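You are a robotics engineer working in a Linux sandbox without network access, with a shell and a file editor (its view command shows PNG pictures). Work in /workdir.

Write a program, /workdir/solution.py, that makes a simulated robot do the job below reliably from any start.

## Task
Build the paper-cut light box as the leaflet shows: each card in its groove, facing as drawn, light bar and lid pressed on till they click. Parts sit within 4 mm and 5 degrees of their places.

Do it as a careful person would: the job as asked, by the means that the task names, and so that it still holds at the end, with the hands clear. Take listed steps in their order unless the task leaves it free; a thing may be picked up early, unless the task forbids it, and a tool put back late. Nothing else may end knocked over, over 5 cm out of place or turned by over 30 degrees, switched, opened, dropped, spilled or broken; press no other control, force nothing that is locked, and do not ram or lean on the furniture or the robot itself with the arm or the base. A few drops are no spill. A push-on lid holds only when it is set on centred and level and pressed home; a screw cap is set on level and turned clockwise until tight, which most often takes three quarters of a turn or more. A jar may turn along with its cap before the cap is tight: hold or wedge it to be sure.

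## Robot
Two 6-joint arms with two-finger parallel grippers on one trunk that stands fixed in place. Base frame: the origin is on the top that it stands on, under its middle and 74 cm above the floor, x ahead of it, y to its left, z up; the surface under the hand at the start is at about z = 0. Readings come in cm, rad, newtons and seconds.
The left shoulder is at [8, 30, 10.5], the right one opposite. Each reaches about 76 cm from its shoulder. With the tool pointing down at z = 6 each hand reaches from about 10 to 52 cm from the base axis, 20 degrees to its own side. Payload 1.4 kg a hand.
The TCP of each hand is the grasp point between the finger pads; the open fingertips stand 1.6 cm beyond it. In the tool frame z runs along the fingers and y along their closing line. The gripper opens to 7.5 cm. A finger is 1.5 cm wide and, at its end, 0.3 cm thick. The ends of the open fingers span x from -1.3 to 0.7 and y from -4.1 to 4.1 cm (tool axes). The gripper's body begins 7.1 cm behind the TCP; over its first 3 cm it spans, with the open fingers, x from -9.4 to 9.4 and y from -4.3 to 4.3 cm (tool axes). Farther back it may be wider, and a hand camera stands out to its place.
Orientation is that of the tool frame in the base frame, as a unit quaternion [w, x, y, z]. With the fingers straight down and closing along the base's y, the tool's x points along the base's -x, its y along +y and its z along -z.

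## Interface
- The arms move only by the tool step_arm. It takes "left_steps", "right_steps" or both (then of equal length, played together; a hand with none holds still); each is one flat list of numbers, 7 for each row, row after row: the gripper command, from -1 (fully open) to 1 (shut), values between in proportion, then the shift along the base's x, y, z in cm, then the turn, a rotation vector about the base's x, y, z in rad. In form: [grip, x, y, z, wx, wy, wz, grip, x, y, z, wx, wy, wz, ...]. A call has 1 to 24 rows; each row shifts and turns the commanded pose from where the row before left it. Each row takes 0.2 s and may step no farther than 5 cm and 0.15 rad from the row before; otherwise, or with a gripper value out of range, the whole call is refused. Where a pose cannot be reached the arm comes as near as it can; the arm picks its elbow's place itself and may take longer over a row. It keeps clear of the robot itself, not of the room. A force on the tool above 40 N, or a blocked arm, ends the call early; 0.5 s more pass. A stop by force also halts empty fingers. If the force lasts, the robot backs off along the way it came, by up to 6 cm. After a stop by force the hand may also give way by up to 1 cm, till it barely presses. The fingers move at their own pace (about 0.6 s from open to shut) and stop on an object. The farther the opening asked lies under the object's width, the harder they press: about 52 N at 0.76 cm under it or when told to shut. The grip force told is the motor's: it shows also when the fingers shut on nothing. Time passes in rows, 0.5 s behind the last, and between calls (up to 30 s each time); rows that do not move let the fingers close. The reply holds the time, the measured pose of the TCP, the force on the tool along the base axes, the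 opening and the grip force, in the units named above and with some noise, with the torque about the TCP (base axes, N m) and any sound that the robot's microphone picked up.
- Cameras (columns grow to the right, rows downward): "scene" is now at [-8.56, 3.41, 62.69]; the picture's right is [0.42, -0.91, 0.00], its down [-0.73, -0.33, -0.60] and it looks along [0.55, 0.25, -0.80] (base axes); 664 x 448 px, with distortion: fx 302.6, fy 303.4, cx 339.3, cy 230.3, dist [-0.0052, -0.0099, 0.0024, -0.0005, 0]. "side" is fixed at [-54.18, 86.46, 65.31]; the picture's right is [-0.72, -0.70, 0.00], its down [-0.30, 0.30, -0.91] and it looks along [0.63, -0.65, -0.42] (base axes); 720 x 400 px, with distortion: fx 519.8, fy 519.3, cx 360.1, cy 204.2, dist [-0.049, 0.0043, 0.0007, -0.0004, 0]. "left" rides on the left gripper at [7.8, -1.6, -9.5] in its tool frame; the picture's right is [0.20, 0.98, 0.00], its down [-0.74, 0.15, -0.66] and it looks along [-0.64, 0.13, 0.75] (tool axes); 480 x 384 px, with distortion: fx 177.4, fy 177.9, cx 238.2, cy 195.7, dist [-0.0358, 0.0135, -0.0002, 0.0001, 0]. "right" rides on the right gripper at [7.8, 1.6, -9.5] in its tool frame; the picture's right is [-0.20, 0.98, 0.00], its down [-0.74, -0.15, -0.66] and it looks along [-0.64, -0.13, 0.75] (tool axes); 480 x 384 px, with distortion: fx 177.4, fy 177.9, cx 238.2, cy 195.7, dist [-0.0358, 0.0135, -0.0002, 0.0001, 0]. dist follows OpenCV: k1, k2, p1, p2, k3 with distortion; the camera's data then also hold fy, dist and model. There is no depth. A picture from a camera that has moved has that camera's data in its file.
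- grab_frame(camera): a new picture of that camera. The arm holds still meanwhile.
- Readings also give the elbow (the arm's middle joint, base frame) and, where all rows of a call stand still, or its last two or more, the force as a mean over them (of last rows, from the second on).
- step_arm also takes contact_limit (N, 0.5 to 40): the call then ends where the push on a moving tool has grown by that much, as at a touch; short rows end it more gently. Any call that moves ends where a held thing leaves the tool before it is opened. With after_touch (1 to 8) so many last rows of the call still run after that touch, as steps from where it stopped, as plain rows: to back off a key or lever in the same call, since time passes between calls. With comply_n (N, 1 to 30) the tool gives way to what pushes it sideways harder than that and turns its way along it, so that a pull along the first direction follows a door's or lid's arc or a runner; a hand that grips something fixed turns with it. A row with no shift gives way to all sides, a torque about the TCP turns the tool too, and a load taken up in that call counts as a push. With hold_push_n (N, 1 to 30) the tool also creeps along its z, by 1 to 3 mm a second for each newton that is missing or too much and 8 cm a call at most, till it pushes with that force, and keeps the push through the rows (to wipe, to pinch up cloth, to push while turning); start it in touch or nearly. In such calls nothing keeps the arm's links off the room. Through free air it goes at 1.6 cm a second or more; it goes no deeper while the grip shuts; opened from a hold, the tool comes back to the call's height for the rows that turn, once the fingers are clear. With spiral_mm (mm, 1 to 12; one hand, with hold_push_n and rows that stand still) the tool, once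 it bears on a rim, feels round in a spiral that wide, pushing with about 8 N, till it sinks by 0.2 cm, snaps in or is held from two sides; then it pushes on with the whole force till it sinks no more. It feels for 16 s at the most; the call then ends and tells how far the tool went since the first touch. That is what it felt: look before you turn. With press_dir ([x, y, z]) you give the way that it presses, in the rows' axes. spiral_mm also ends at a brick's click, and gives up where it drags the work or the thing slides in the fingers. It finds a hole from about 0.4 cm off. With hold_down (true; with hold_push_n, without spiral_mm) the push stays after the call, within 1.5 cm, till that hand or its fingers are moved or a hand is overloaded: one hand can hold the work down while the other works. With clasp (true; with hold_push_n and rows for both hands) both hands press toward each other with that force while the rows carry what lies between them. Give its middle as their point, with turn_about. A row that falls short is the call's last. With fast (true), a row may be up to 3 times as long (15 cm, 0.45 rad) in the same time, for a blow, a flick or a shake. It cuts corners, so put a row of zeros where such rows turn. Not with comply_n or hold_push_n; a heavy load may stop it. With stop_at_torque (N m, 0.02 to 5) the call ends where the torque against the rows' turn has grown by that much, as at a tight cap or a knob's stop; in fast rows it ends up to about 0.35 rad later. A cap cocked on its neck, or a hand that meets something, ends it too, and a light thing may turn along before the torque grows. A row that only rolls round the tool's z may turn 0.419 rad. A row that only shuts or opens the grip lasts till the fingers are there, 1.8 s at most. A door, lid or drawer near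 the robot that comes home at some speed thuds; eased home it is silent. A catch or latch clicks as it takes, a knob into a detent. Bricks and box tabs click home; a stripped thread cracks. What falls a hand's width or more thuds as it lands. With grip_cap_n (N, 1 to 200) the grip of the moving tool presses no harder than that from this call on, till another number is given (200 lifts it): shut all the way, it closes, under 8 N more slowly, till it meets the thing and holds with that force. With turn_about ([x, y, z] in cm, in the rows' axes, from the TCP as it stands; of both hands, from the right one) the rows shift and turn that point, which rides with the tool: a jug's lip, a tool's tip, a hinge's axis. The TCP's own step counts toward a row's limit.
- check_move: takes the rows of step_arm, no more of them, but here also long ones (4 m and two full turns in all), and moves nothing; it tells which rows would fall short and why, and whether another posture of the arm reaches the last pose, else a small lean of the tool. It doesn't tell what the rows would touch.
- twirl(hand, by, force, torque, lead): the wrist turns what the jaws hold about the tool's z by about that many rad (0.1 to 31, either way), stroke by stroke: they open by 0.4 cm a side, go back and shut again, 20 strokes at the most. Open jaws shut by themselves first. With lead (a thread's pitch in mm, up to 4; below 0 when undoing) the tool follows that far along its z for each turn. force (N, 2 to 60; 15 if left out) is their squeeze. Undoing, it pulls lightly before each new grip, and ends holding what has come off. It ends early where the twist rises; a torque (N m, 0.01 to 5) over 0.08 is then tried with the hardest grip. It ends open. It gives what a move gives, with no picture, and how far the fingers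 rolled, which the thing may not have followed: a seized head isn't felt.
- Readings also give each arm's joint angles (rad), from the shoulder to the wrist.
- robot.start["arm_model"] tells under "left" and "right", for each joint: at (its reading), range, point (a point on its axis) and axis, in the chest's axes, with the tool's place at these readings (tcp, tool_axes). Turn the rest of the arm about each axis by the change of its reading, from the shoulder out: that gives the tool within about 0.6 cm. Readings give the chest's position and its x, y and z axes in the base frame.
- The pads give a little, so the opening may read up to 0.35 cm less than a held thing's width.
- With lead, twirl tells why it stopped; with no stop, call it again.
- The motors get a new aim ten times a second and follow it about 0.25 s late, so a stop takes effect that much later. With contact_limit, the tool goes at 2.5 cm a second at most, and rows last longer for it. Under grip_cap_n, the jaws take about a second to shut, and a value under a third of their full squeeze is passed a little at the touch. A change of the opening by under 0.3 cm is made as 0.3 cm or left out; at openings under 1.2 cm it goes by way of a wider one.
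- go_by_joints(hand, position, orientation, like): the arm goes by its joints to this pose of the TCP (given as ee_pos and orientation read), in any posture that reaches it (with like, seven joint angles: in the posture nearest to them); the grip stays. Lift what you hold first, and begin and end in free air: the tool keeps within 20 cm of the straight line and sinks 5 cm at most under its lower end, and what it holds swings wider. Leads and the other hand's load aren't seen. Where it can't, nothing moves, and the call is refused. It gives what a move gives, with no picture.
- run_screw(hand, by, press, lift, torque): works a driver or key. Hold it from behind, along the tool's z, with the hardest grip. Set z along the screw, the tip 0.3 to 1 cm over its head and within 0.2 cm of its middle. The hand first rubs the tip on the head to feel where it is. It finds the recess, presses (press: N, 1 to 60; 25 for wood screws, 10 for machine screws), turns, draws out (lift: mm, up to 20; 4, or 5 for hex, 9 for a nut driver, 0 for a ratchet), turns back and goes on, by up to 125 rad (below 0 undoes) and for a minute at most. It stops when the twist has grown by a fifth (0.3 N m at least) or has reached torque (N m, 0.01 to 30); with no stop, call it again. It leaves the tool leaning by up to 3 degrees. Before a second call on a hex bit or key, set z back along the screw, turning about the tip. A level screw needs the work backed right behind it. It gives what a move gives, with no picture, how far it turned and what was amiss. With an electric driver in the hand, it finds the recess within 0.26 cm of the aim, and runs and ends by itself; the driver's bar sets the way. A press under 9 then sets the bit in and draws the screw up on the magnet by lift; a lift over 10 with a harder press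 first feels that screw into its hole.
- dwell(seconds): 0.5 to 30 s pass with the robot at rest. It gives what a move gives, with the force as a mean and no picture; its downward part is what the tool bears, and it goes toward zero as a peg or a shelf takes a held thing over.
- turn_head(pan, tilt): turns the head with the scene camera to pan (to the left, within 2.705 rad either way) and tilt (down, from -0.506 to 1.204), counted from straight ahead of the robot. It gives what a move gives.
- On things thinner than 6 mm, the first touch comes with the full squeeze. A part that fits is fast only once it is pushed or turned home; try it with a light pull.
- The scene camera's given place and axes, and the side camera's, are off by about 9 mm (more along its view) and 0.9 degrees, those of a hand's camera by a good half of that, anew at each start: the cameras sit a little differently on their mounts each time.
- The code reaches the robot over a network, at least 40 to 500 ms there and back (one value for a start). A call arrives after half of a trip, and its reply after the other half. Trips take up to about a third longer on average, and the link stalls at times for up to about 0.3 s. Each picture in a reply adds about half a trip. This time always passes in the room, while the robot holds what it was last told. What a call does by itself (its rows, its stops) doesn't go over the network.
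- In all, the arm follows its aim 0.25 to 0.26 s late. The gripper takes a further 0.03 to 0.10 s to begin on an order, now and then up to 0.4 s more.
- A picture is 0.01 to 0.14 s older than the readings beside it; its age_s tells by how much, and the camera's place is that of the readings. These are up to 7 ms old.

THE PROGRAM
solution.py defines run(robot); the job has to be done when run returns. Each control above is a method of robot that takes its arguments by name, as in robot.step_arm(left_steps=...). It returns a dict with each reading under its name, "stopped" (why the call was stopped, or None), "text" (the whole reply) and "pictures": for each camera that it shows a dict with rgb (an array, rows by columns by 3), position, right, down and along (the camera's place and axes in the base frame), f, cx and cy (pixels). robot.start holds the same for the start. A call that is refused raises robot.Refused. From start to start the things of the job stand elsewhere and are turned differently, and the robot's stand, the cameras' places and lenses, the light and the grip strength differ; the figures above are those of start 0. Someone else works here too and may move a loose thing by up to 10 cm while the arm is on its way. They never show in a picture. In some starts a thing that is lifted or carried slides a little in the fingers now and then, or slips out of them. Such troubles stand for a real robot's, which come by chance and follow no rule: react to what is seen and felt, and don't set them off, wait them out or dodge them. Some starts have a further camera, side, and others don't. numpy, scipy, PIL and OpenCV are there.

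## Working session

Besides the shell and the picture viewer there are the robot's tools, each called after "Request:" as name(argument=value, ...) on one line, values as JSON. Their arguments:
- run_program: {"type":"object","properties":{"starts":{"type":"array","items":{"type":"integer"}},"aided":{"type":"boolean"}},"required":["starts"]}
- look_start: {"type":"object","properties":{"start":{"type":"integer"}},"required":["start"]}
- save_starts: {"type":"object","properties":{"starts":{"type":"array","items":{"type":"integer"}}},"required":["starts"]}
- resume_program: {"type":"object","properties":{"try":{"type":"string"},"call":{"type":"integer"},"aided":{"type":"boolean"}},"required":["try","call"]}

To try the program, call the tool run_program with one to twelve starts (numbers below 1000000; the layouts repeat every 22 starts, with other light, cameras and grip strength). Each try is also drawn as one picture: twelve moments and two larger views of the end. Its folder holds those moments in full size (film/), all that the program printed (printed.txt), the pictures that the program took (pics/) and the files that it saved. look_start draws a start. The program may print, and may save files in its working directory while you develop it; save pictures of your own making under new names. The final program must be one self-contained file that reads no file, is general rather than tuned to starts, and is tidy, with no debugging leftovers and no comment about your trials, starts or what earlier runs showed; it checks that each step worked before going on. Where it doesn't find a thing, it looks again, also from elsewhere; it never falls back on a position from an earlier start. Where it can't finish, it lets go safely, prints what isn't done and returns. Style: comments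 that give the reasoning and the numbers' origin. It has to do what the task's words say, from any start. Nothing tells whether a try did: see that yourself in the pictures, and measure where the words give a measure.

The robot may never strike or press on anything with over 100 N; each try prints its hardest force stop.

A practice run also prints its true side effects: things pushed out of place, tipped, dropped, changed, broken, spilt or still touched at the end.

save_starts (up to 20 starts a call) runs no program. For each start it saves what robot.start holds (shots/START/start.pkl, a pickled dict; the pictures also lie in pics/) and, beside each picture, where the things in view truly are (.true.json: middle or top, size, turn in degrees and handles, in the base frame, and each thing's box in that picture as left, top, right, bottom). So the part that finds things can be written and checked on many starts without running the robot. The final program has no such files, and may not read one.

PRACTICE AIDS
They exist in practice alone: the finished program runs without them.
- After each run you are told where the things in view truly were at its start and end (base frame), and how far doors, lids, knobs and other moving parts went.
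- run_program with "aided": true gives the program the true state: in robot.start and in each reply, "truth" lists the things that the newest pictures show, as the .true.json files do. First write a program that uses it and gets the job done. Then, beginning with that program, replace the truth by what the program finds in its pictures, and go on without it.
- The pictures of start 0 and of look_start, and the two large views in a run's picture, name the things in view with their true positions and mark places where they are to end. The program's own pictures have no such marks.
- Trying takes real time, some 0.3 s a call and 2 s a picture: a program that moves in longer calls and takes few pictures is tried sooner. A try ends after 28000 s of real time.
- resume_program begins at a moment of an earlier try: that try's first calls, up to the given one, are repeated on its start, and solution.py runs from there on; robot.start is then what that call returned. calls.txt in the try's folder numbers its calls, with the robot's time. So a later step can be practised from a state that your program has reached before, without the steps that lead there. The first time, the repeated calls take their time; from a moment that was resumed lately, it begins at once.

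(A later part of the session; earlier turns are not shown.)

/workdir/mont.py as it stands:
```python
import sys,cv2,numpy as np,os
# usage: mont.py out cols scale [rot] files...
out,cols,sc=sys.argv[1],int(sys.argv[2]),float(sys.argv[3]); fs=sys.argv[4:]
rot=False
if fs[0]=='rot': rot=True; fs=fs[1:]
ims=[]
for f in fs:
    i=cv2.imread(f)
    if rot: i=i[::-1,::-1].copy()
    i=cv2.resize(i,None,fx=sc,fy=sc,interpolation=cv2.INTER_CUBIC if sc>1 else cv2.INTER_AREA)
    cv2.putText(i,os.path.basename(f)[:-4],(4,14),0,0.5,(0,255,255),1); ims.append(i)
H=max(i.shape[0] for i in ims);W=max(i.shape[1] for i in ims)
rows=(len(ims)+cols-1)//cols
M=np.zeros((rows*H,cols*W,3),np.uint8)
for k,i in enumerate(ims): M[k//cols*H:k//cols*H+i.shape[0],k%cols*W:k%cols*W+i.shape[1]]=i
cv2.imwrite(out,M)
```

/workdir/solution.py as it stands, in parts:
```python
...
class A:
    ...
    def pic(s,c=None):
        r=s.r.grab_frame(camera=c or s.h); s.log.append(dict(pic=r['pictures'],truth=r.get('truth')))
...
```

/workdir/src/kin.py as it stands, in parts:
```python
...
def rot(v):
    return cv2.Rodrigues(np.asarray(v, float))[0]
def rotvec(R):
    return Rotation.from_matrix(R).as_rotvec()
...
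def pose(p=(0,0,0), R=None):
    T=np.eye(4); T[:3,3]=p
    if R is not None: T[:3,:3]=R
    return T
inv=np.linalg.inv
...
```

View /workdir/v/a.png

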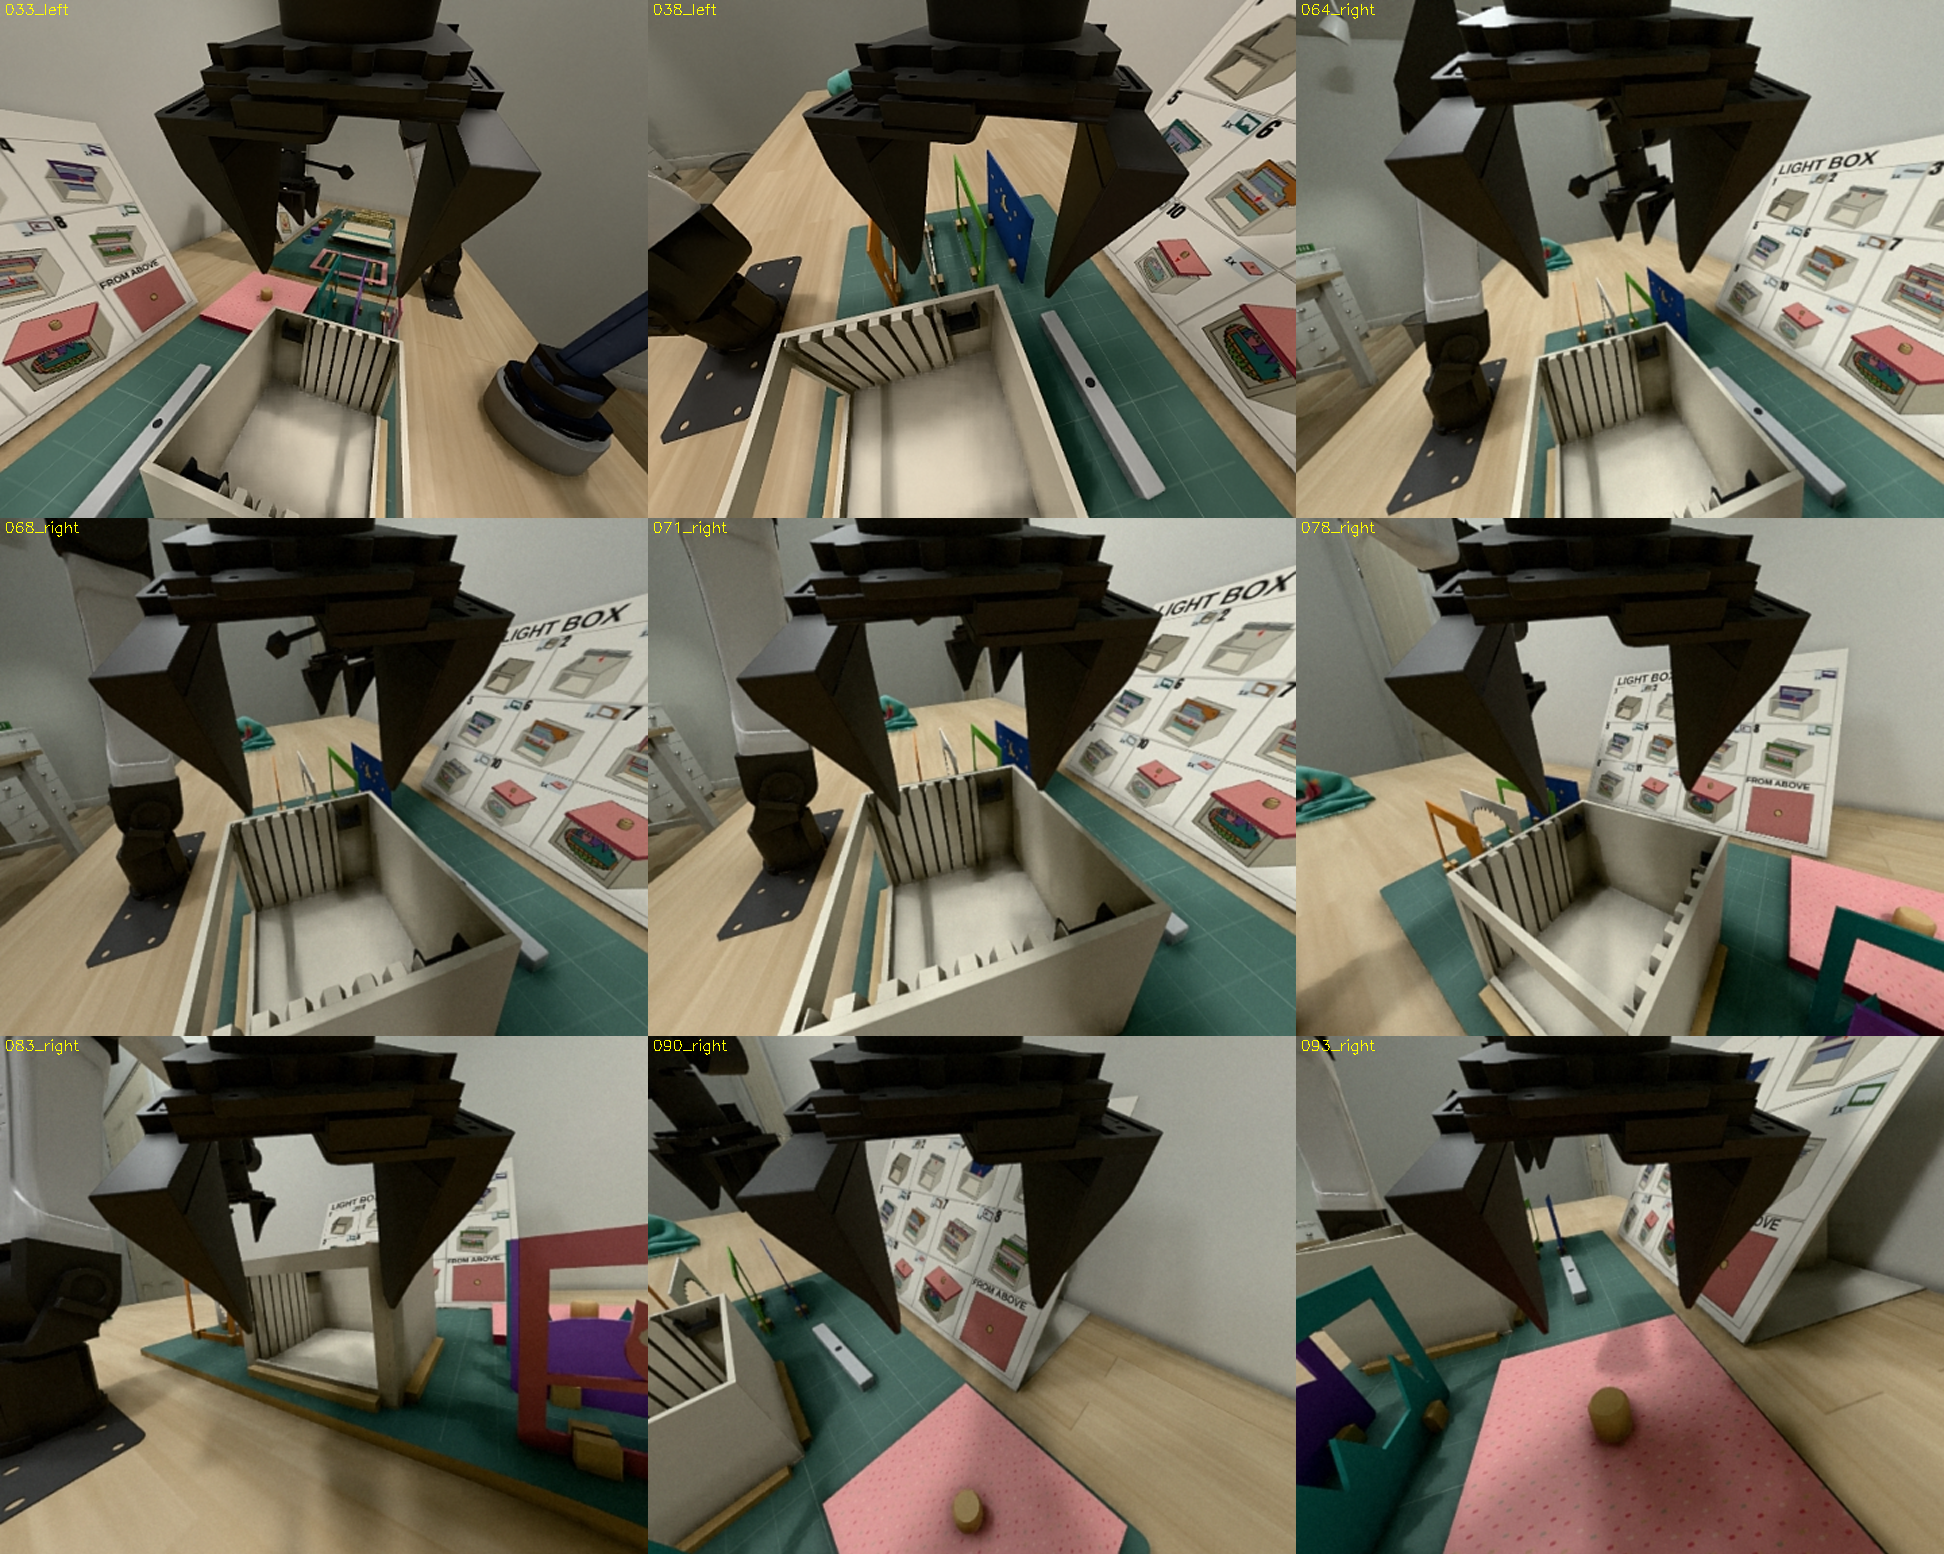

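View /workdir/v/b.png

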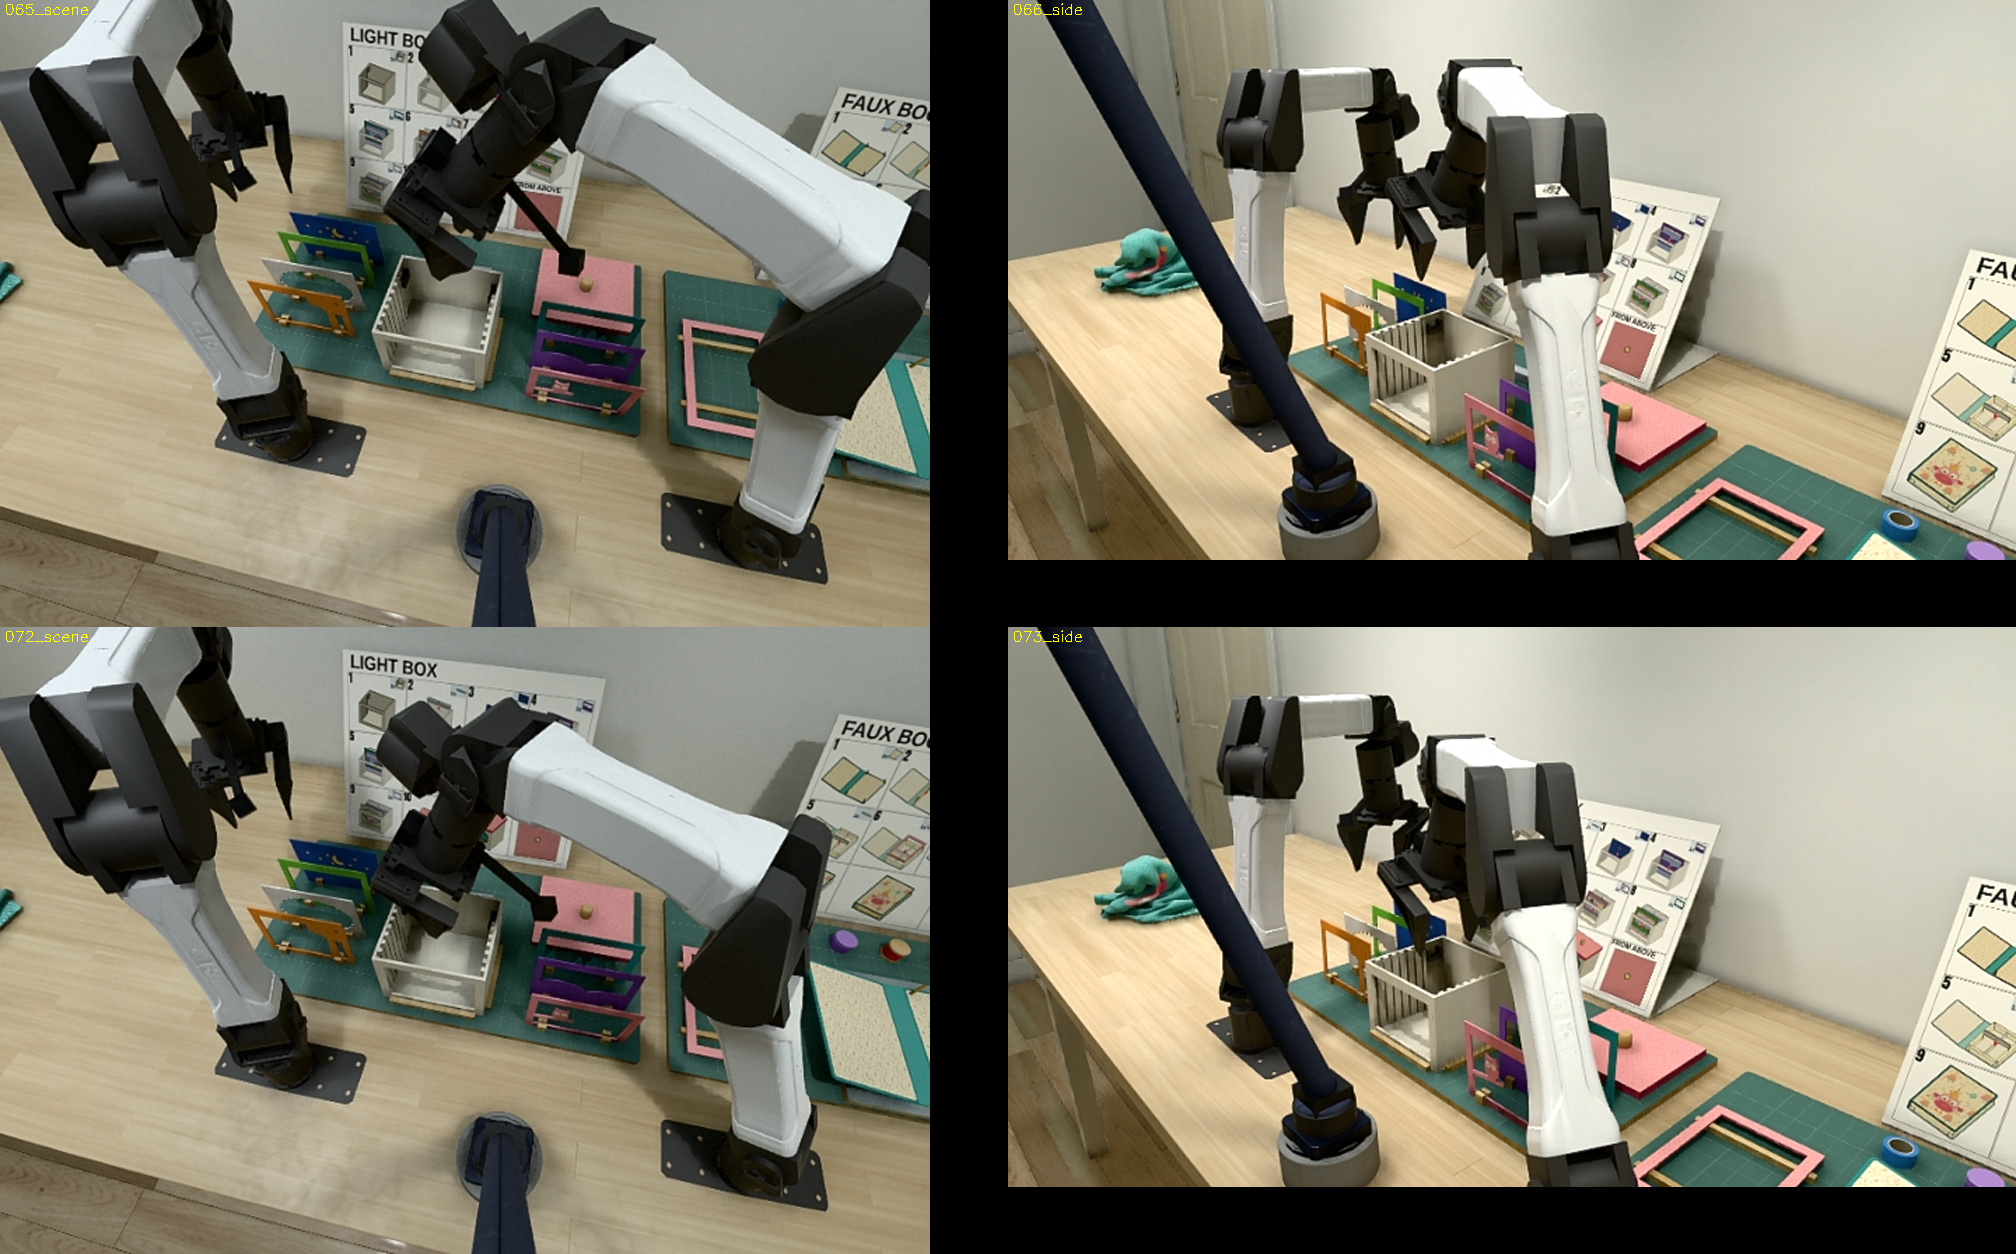

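```bash
cd /workdir
cat > src/vis0.py <<'EOF'
from scipy import ndimage
def xf(T,P): return P@T[:3,:3].T+T[:3,3]
def nudge(v): return pose(v[:3],rot(v[3:]))
class View:
    def __init__(s,pic):
        s.rgb=np.asarray(pic['rgb']); s.h,s.w=s.rgb.shape[:2]
        s.f=np.array([pic['f'],pic.get('fy',pic['f'])]); s.c=np.array([pic['cx'],pic['cy']])
        s.k=np.array(pic.get('dist',np.zeros(5)),float)
        s.read=pose(pic['position'],Rotation.from_matrix(np.array([pic['right'],pic['down'],pic['along']]).T).as_matrix())
        s.T=s.read.copy()
        s.img=np.sqrt(cv2.GaussianBlur(s.rgb.astype(np.float32),(0,0),0.6)+8)*16
    def pix(s,C):
        z=np.maximum(C[...,2],0.3); x=np.clip(C[...,0]/z,-2,2); y=np.clip(C[...,1]/z,-2,2)
        r=x*x+y*y; k=s.k; g=1+r*(k[0]+r*(k[1]+r*k[4]))
        return np.stack([x*g+2*k[2]*x*y+k[3]*(r+2*x*x),y*g+k[2]*(r+2*y*y)+2*k[3]*x*y],-1)*s.f+s.c
    def project(s,P): return s.pix(xf(inv(s.T),np.asarray(P,float)))
    def ray(s,uv):
        K=np.array([[s.f[0],0,s.c[0]],[0,s.f[1],s.c[1]],[0,0,1]])
        n=cv2.undistortPoints(np.asarray(uv,float).reshape(-1,1,2),K,s.k).reshape(-1,2)
        return np.c_[n,np.ones(len(n))]
    def sample(s,uv,img=None):
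        uv=uv.astype(np.float32)
        return cv2.remap(s.img if img is None else img,uv[...,0],uv[...,1],cv2.INTER_LINEAR,borderMode=cv2.BORDER_REPLICATE)
EOF
cat > dev0.py <<'EOF'
import sys,pickle,json,glob
exec(open('/workdir/src/kin.py').read()); exec(open('/workdir/src/vis0.py').read())
np.set_printoptions(precision=2,suppress=True,linewidth=200)
def load(f):
    f=f.replace('.png','')
    d=json.load(open(f+'.json')); d['rgb']=cv2.imread(f+'.png')[:,:,::-1].copy(); return View(d)
EOF
python3 - <<'EOF'
import cv2
P='/workdir/runs/005_start10/pics/'
i=cv2.imread(P+'028_left.png')
c=cv2.resize(i[0:240,60:330],None,fx=6,fy=6,interpolation=cv2.INTER_CUBIC)
for x in range(0,270,20): cv2.putText(c,str(x+60),(x*6,12),0,0.45,(0,255,255),1); cv2.line(c,(x*6+3,14),(x*6+3,24),(0,255,255))
for y in range(0,240,20): cv2.putText(c,str(y),(0,y*6),0,0.45,(0,255,255),1); cv2.line(c,(0,y*6+3),(30,y*6+3),(0,255,255))
cv2.imwrite('/workdir/v/a.png',c)
EOF
```

```text
(no output)
```

View /workdir/v/a.png

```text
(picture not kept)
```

```bash
cd /workdir && cat > fit0.py <<'EOF'
exec(open('/workdir/dev0.py').read())
X,Y,Z=np.eye(3)
def loop(pts,ins):
    pts=np.array(pts,float); c=pts.mean(0); out=[]
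    for a,b in zip(pts,np.roll(pts,-1,0)):
        d=c-(a+b)/2; out.append((a,b,ins*d/np.linalg.norm(d)))
    return out
def rect(x,y,z): return [(-x,-y,z),(x,-y,z),(x,y,z),(-x,y,z)]
def case_model(hx=6.7,hy=7.5,wx=.3,wy=.4,H=10.6):
    E=loop(rect(hx,hy,H),1)+loop(rect(hx-wx,hy-wy,H),-1)[1::2]
    for s in(-1,1): E.append((np.array([3.0,s*(hy-wy),H]),np.array([hx-wx,s*(hy-wy),H]),s*Y))
    for a in(-1,1):
        for b in(-1,1): E.append((np.array([a*hx,b*hy,.8]),np.array([a*hx,b*hy,H]),0*X))
    B=[((-hx,-hy,0),(hx,-hy+wy,H)),((-hx,hy-wy,0),(hx,hy,H)),((hx-wx,-hy,0),(hx,hy,H)),((-hx,-hy,H-1.2),(-hx+wx,hy,H))]
    return np.array(E),np.array(B,float)
def hidden(P,eye,B):
    d=(eye-P)[:,None]; d=np.where(np.abs(d)<1e-9,1e-9,d)
    a=(B[None,:,0]+.02-P[:,None])/d; b=(B[None,:,1]-.02-P[:,None])/d
    t0=np.minimum(a,b).max(-1); t1=np.maximum(a,b).min(-1)
    return ((t1>t0)&(t1>0)&(t0<1)).any(1)
def samples(v,M,model,mask=None,step=.25):
    E,B=model; P=[];D=[];S=[];I=[]
    for i,(a,b,s) in enumerate(E):
        L=np.linalg.norm(b-a); n=max(1,int(L/step)); t=(np.arange(n)+.5)/n
        P+=list(a+t[:,None]*(b-a)); D+=[(b-a)/L]*n; S+=[s]*n; I+=[i]*n
    P,D,S,I=map(np.array,(P,D,S,I))
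    C=xf(M,P); uv=v.pix(C)
    ok=(C[:,2]>1)&(uv>2).all(1)&(uv<[v.w-3,v.h-3]).all(1)&~hidden(P,inv(M)[:3,3],B)
    if mask is not None: ok&=v.sample(uv[None],mask)[0]<.1
    return P[ok],D[ok],S[ok],I[ok]
def normals(v,M,P,D,S):
    uv=v.pix(xf(M,P)); t=v.pix(xf(M,P+.01*D))-uv; t/=np.linalg.norm(t,axis=1)[:,None]+1e-12
    n=t[:,::-1]*[1,-1]; sg=np.sign(((v.pix(xf(M,P+.01*S))-uv)*n).sum(1))
    return uv,t,n,sg
def measure(v,uv,t,n,sg,R):
    o=np.arange(-R-1,R+1.01,.5)
    pr=sum(v.sample(uv[:,None]+o[None,:,None]*n[:,None]+k*t[:,None]) for k in(-1,0,1))/3
    g=pr[:,2:]-pr[:,:-2]; m=np.linalg.norm(g,axis=-1)*(g.sum(-1)*sg[:,None]>=0)
    a,b,c=m[:,:-2],m[:,1:-1],m[:,2:]
    pos=o[2:-2]+.25*(a-c)/np.minimum(a-2*b+c,-1e-6)
    st=np.where((b>=a)&(b>c),b*b/(b*b+15**2),0)
    return pos,st
def refine(v,M,model,mask,sched=(8,6,4,3,2,1.5,1,1,.7,.7)):
    for s in sched:
        P,D,S,I=samples(v,M,model,mask)
        uv,t,n,sg=normals(v,M,P,D,S); pos,st=measure(v,uv,t,n,sg,int(np.ceil(2*s+1)))
        C=xf(M,P); J=np.stack([((v.pix(xf(nudge(e*1e-4),C))-uv)*n).sum(1)/1e-4 for e in np.eye(6)],1)
        d=np.zeros(6)
        for _ in range(4):
            w=st*np.exp(-.5*((pos-(J@d)[:,None])/s)**2); k=w.argmax(1); r=pos[np.arange(len(k)),k]; w=w.max(1)
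            d=np.linalg.solve(J.T@(J*w[:,None])+np.diag([1,1,1,400,400,400])*s*s*3,J.T@(w*r))
        M=nudge(d)@M
    return M,w.mean(),(I,r-J@d,w,uv,n)
def gripmask(v):
    m=(cv2.GaussianBlur(v.rgb,(0,0),1).max(-1)<62).astype(np.uint8); m[:150]=0
    m=cv2.morphologyEx(m,cv2.MORPH_OPEN,np.ones((4,4)))
    n,l=cv2.connectedComponents(m); return cv2.dilate((l==l[370,230]).astype(np.float32),np.ones((7,7)))
def find(v,W,model,mask,N=2500):
    M0=inv(v.T)@W; rng=np.random.default_rng(0)
    g=cv2.GaussianBlur(v.img.mean(-1),(0,0),.7); gx=cv2.Sobel(g,-1,1,0)/8; gy=cv2.Sobel(g,-1,0,1)/8; mag=np.hypot(gx,gy)+1e-6
    maps=np.array([cv2.GaussianBlur(cv2.dilate(np.maximum((gx*np.cos(a)+gy*np.sin(a))/mag,0)**8*mag/(mag+6),np.ones((5,5))),(0,0),2) for a in np.arange(16)*np.pi/8])
    P,D,S,I=samples(v,M0,model,None,.6); res=[]
    for k in range(N):
        M=nudge(rng.normal(size=6)*[.7,.7,.7,.05,.05,.05])@M0
        uv,t,n,sg=normals(v,M,P,D,S); n=n*np.where(sg<0,-1,1)[:,None]
        a=np.round(np.arctan2(n[:,1],n[:,0])*8/np.pi).astype(int)%16; u=np.clip(uv.round().astype(int),0,[v.w-1,v.h-1])
        res.append((maps[a,u[:,1],u[:,0]].mean(),M))
    res.sort(key=lambda a:-a[0])
    return max((refine(v,M,model,mask,(4,3,2,1.5,1,1,.7,.7)) for _,M in res[:8]),key=lambda a:a[1])
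def draw(v,info,sc=2):
    im=cv2.resize(v.rgb[:,:,::-1],None,fx=sc,fy=sc,interpolation=cv2.INTER_CUBIC)
    for u,w in zip(info[3],info[2]): cv2.circle(im,tuple(((u+.5)*sc*16-8).astype(int)),16,(0,255,0) if w>.4 else (0,0,255),-1,cv2.LINE_AA,4)
    return im
EOF
sed -i 's/s.img=np.sqrt(cv2.GaussianBlur(s.rgb.astype(np.float32),(0,0),0.6)+8)\*16/s.img=cv2.GaussianBlur(s.rgb.astype(np.float32),(0,0),0.5)/' src/vis0.py
cat > t2.py <<'EOF'
exec(open('fit0.py').read())
P='runs/005_start10/pics/'; W=pose([25,13,.9]); out={}; ims=[]
for n in '018_left 021_left 023_left 026_left 028_left 031_left 033_left 038_left 041_left 064_right 068_right 071_right 075_right 078_right 080_right 085_right'.split():
    v=load(P+n); M,sc,info=find(v,W,case_model(),gripmask(v))
    v.T=W@inv(M); out[n]=v.T; I,r,w=info[:3]
    print(n,round(sc,2),v.T[:3,3]-v.read[:3,3],np.degrees(rotvec(v.T[:3,:3]@v.read[:3,:3].T)),np.array([np.sum(r[I==i]*w[I==i])/(w[I==i].sum()+.1) for i in range(12)]))
    ims.append(draw(v,info,1))
pickle.dump(out,open('cams005.pkl','wb'))
cv2.imwrite('v/a.png',np.vstack([np.hstack(ims[i:i+4]) for i in range(0,16,4)]))
EOF
time python3 t2.py
```

```text
018_left 0.91 [ 1.98  0.75 -1.14] [-4.32  7.66  3.07] [ 0.08 -0.07  0.    0.    0.08  0.   -0.24  0.    0.    0.    0.    0.  ]
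021_left 0.59 [-1.04  0.56  0.39] [ 1.82 -0.92  6.33] [-0.04 -0.35  0.   -1.21  0.63  0.15  0.05  0.    0.    0.    0.    0.  ]
023_left 0.72 [-0.78  0.58  0.23] [ 1.73 -0.45  5.63] [ 0.03 -0.48  0.   -0.09  0.66  1.35 -0.12  0.    0.    0.    0.    0.  ]
026_left 0.61 [-0.58  0.15  0.6 ] [2.48 1.13 5.88] [ 0.07 -0.47  0.18 -1.04  0.39  0.21  0.    0.22  0.    0.    0.    0.  ]
028_left 0.65 [-0.92  0.18  0.44] [ 1.88 -0.26  5.68] [-0.28 -0.48  0.01 -0.73  0.48  0.37 -0.1   0.04  0.    0.    0.    0.44]
031_left 0.53 [0.46 1.01 0.54] [1.85 3.11 5.95] [-0.08 -0.53 -0.03  0.1   0.51  0.03 -0.01  0.    0.    0.01  0.    0.  ]
033_left 0.75 [-1.08  0.61  0.26] [1.78 2.18 5.17] [-0.17 -0.19  0.06 -0.25  0.62  0.83 -0.2   0.01  0.    0.    0.    0.23]
038_left 0.69 [ 0.87 -0.17 -0.02] [1.31 0.44 5.41] [ 0.   -0.3  -0.01 -0.11  0.96  1.43  0.   -0.03  0.    0.    0.    0.  ]
041_left 0.67 [0.96 0.01 0.01] [ 1.91 -0.1   5.48] [ 0.   -0.22 -0.07 -0.87  0.69  0.28  0.   -0.16  0.    0.    0.   -0.44]
064_right 0.74 [-0.04 -0.3  -0.19] [-3.89  0.63 -3.4 ] [ 0.15 -0.32 -0.12 -0.62  0.61  0.46 -0.06 -0.25  0.    0.   -0.53  0.  ]
068_right 0.63 [ 0.24 -0.27 -0.28] [-3.53  0.69 -2.92] [-0.02 -0.46 -0.17 -0.22  0.39  0.97  0.21 -0.34  0.    0.   -0.1   0.  ]
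071_right 0.62 [ 0.24 -0.31 -0.3 ] [-3.37  0.38 -3.09] [ 0.04 -0.49 -0.16 -0.12  0.35  1.24 -0.02 -0.22  0.    0.   -0.02  0.  ]
075_right 0.72 [ 0.31 -0.16 -0.66] [-2.95 -0.4  -2.98] [ 0.02 -0.3  -0.16 -0.17  0.52  1.19  0.07 -0.31  0.   -0.04 -0.07  0.  ]
078_right 0.7 [ 0.34 -0.09 -0.76] [-2.25 -0.42 -2.52] [ 0.02 -0.2  -0.23 -0.09  0.35  1.45  0.03 -0.21  0.   -0.1  -0.15  0.  ]
080_right 0.73 [ 0.73 -0.16 -1.05] [-1.8  -1.35 -2.78] [ 0.05 -0.45 -0.23 -0.37  0.59  0.52  0.02 -0.47 -0.07 -0.08 -0.07  0.  ]
085_right 0.74 [ 0.52 -0.28 -0.94] [-1.67 -1.48 -2.45] [ 0.01 -0.41 -0.21 -0.33  0.67  0.51  0.11 -0.54 -0.05 -0.06 -0.07  0.  ]
real	0m10.210s
user	0m10.019s
sys	0m0.263s
```

View /workdir/v/a.png

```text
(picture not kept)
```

```bash
cd /workdir && sed -i 's/wx=.3,wy=.4/wx=.4,wy=.4/' fit0.py && python3 t2.py && cat >> fit0.py <<'EOF'
def ortho(v,o,a,b,ra,rb,ppc=60,gain=1.0):
    """plane o+a*s+b*t, s in ra to the right, t in rb upward"""
    s=np.arange(ra[0],ra[1],1/ppc); t=np.arange(rb[1],rb[0],-1/ppc)
    P=np.array(o,float)+s[None,:,None]*a+t[:,None,None]*b
    uv=v.project(P.reshape(-1,3)).reshape(len(t),len(s),2).astype(np.float32)
    im=cv2.remap(v.rgb[:,:,::-1],uv[...,0],uv[...,1],cv2.INTER_CUBIC)
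    im=(255*(im/255.)**(1/gain)).astype(np.uint8)
    for i in range(int(np.ceil(ra[0])),int(ra[1])+1):
        x=int(round((i-ra[0])*ppc)); cv2.putText(im,str(i),(x-6,12),0,.4,(0,255,255))
        for j in range(int(np.ceil(rb[0])),int(rb[1])+1):
            y=int(round((rb[1]-j)*ppc)); cv2.drawMarker(im,(x,y),(0,0,255),0,6)
            if i==int(np.ceil(ra[0])): cv2.putText(im,str(j),(2,y-2),0,.4,(0,255,255))
    return im
def tile(ims,cols):
    H=max(i.shape[0] for i in ims);W=max(i.shape[1] for i in ims); M=np.zeros((-(-len(ims)//cols)*H,cols*W,3),np.uint8)
    for k,i in enumerate(ims): M[k//cols*H:k//cols*H+i.shape[0],k%cols*W:k%cols*W+i.shape[1]]=i
    return M
EOF
cat > t3.py <<'EOF'
exec(open('fit0.py').read())
cams=pickle.load(open('cams005.pkl','rb'))
def V(n):
    v=load('runs/005_start10/pics/'+n); v.T=pose([-25,-13,-.9])@cams[n]; return v
ims=[ortho(V('028_left'),(0,0,10.6),X,Y,(-7.5,7.5),(4,8)),ortho(V('031_left'),(0,0,10.6),X,Y,(-7.5,7.5),(4,8))]
a=tile(ims,2)
ims=[ortho(V('021_left'),(0,-6.6,0),X,Z,(-7.5,7.5),(0,11),gain=1.6),ortho(V('038_left'),(0,6.6,0),X,Z,(-7.5,7.5),(0,11),gain=1.6),ortho(V('021_left'),(0,-7.1,0),X,Z,(-7.5,7.5),(0,11),gain=1.8),ortho(V('080_right'),(-6.7,0,0),-Y,Z,(-7.5,7.5),(0,11))]
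cv2.imwrite('v/a.png',np.vstack([a,tile(ims,2)]))
EOF
python3 t3.py
```

```text
018_left 0.97 [-0.58 -0.31  0.12] [ 1.56 -0.01  6.09] [ 0.02  0.04  0.07  0.   -0.04  0.   -0.08  0.08  0.    0.    0.    0.  ]
021_left 0.86 [-0.9   0.43  0.26] [ 1.97 -0.57  6.03] [ 0.02  0.05  0.   -0.06 -0.05  0.05 -0.03  0.    0.    0.    0.    0.  ]
023_left 0.96 [-0.92  0.47  0.13] [ 1.92 -0.93  5.83] [ 0.04  0.    0.   -0.05 -0.    0.05 -0.16  0.    0.    0.    0.    0.  ]
026_left 0.86 [-1.21  0.36  0.15] [ 1.73 -1.4   5.7 ] [ 0.21 -0.    0.21 -0.11 -0.    0.1   0.3   0.27  0.    0.    0.    0.  ]
028_left 0.86 [-0.99  0.31  0.27] [ 1.31 -0.48  5.66] [ 0.21  0.09  0.06 -0.09 -0.09  0.05  0.02  0.08  0.    0.    0.    0.32]
031_left 0.73 [-0.65  1.23  0.24] [ 1.41 -1.    5.98] [ 0.06  0.1   0.01  0.09 -0.13 -0.03 -0.01  0.    0.   -0.11  0.    0.  ]
033_left 0.9 [-1.08  0.61  0.2 ] [1.7  2.22 5.23] [-0.03  0.04  0.   -0.05 -0.02  0.08 -0.01  0.11  0.    0.    0.   -0.06]
038_left 0.95 [ 0.85 -0.1  -0.02] [1.1  0.43 5.45] [ 0.    0.04  0.   -0.09 -0.04  0.1   0.    0.02  0.    0.    0.    0.  ]
041_left 0.9 [ 1.02  0.31 -0.09] [1.37 0.16 5.75] [ 0.    0.05 -0.04 -0.07 -0.07  0.04  0.   -0.1   0.    0.    0.    0.18]
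064_right 0.9 [ 0.1  -0.36 -0.38] [-3.48  0.84 -3.19] [ 0.11 -0.04 -0.07 -0.11  0.02  0.1  -0.16 -0.36  0.    0.    0.1   0.  ]
068_right 0.78 [ 0.09 -0.26 -0.35] [-3.45  0.37 -3.21] [-0.07 -0.23 -0.04 -0.12 -0.1   0.14 -0.09 -0.4   0.    0.    0.19  0.  ]
071_right 0.77 [ 0.13 -0.3  -0.34] [-3.38  0.1  -3.26] [-0.03 -0.06  0.03 -0.12 -0.15  0.15 -0.17 -0.32  0.    0.    0.13  0.  ]
075_right 0.85 [ 0.33 -0.16 -0.66] [-2.91 -0.31 -3.  ] [ 0.   -0.12 -0.11 -0.12  0.16  0.14 -0.   -0.43  0.   -0.03 -0.    0.  ]
078_right 0.83 [ 0.35 -0.09 -0.79] [-2.2  -0.36 -2.53] [ 0.01 -0.03 -0.16 -0.15  0.11  0.15 -0.02 -0.3   0.   -0.08 -0.07  0.  ]
080_right 0.78 [ 0.78 -0.17 -1.  ] [-1.79 -1.18 -2.77] [ 0.05 -0.37 -0.24 -0.13  0.42  0.12  0.   -0.54 -0.06 -0.09 -0.05  0.  ]
085_right 0.79 [ 0.57 -0.28 -0.91] [-1.64 -1.34 -2.45] [-0.   -0.37 -0.23 -0.11  0.46  0.11  0.05 -0.57 -0.02 -0.09 -0.04  0.  ]
```

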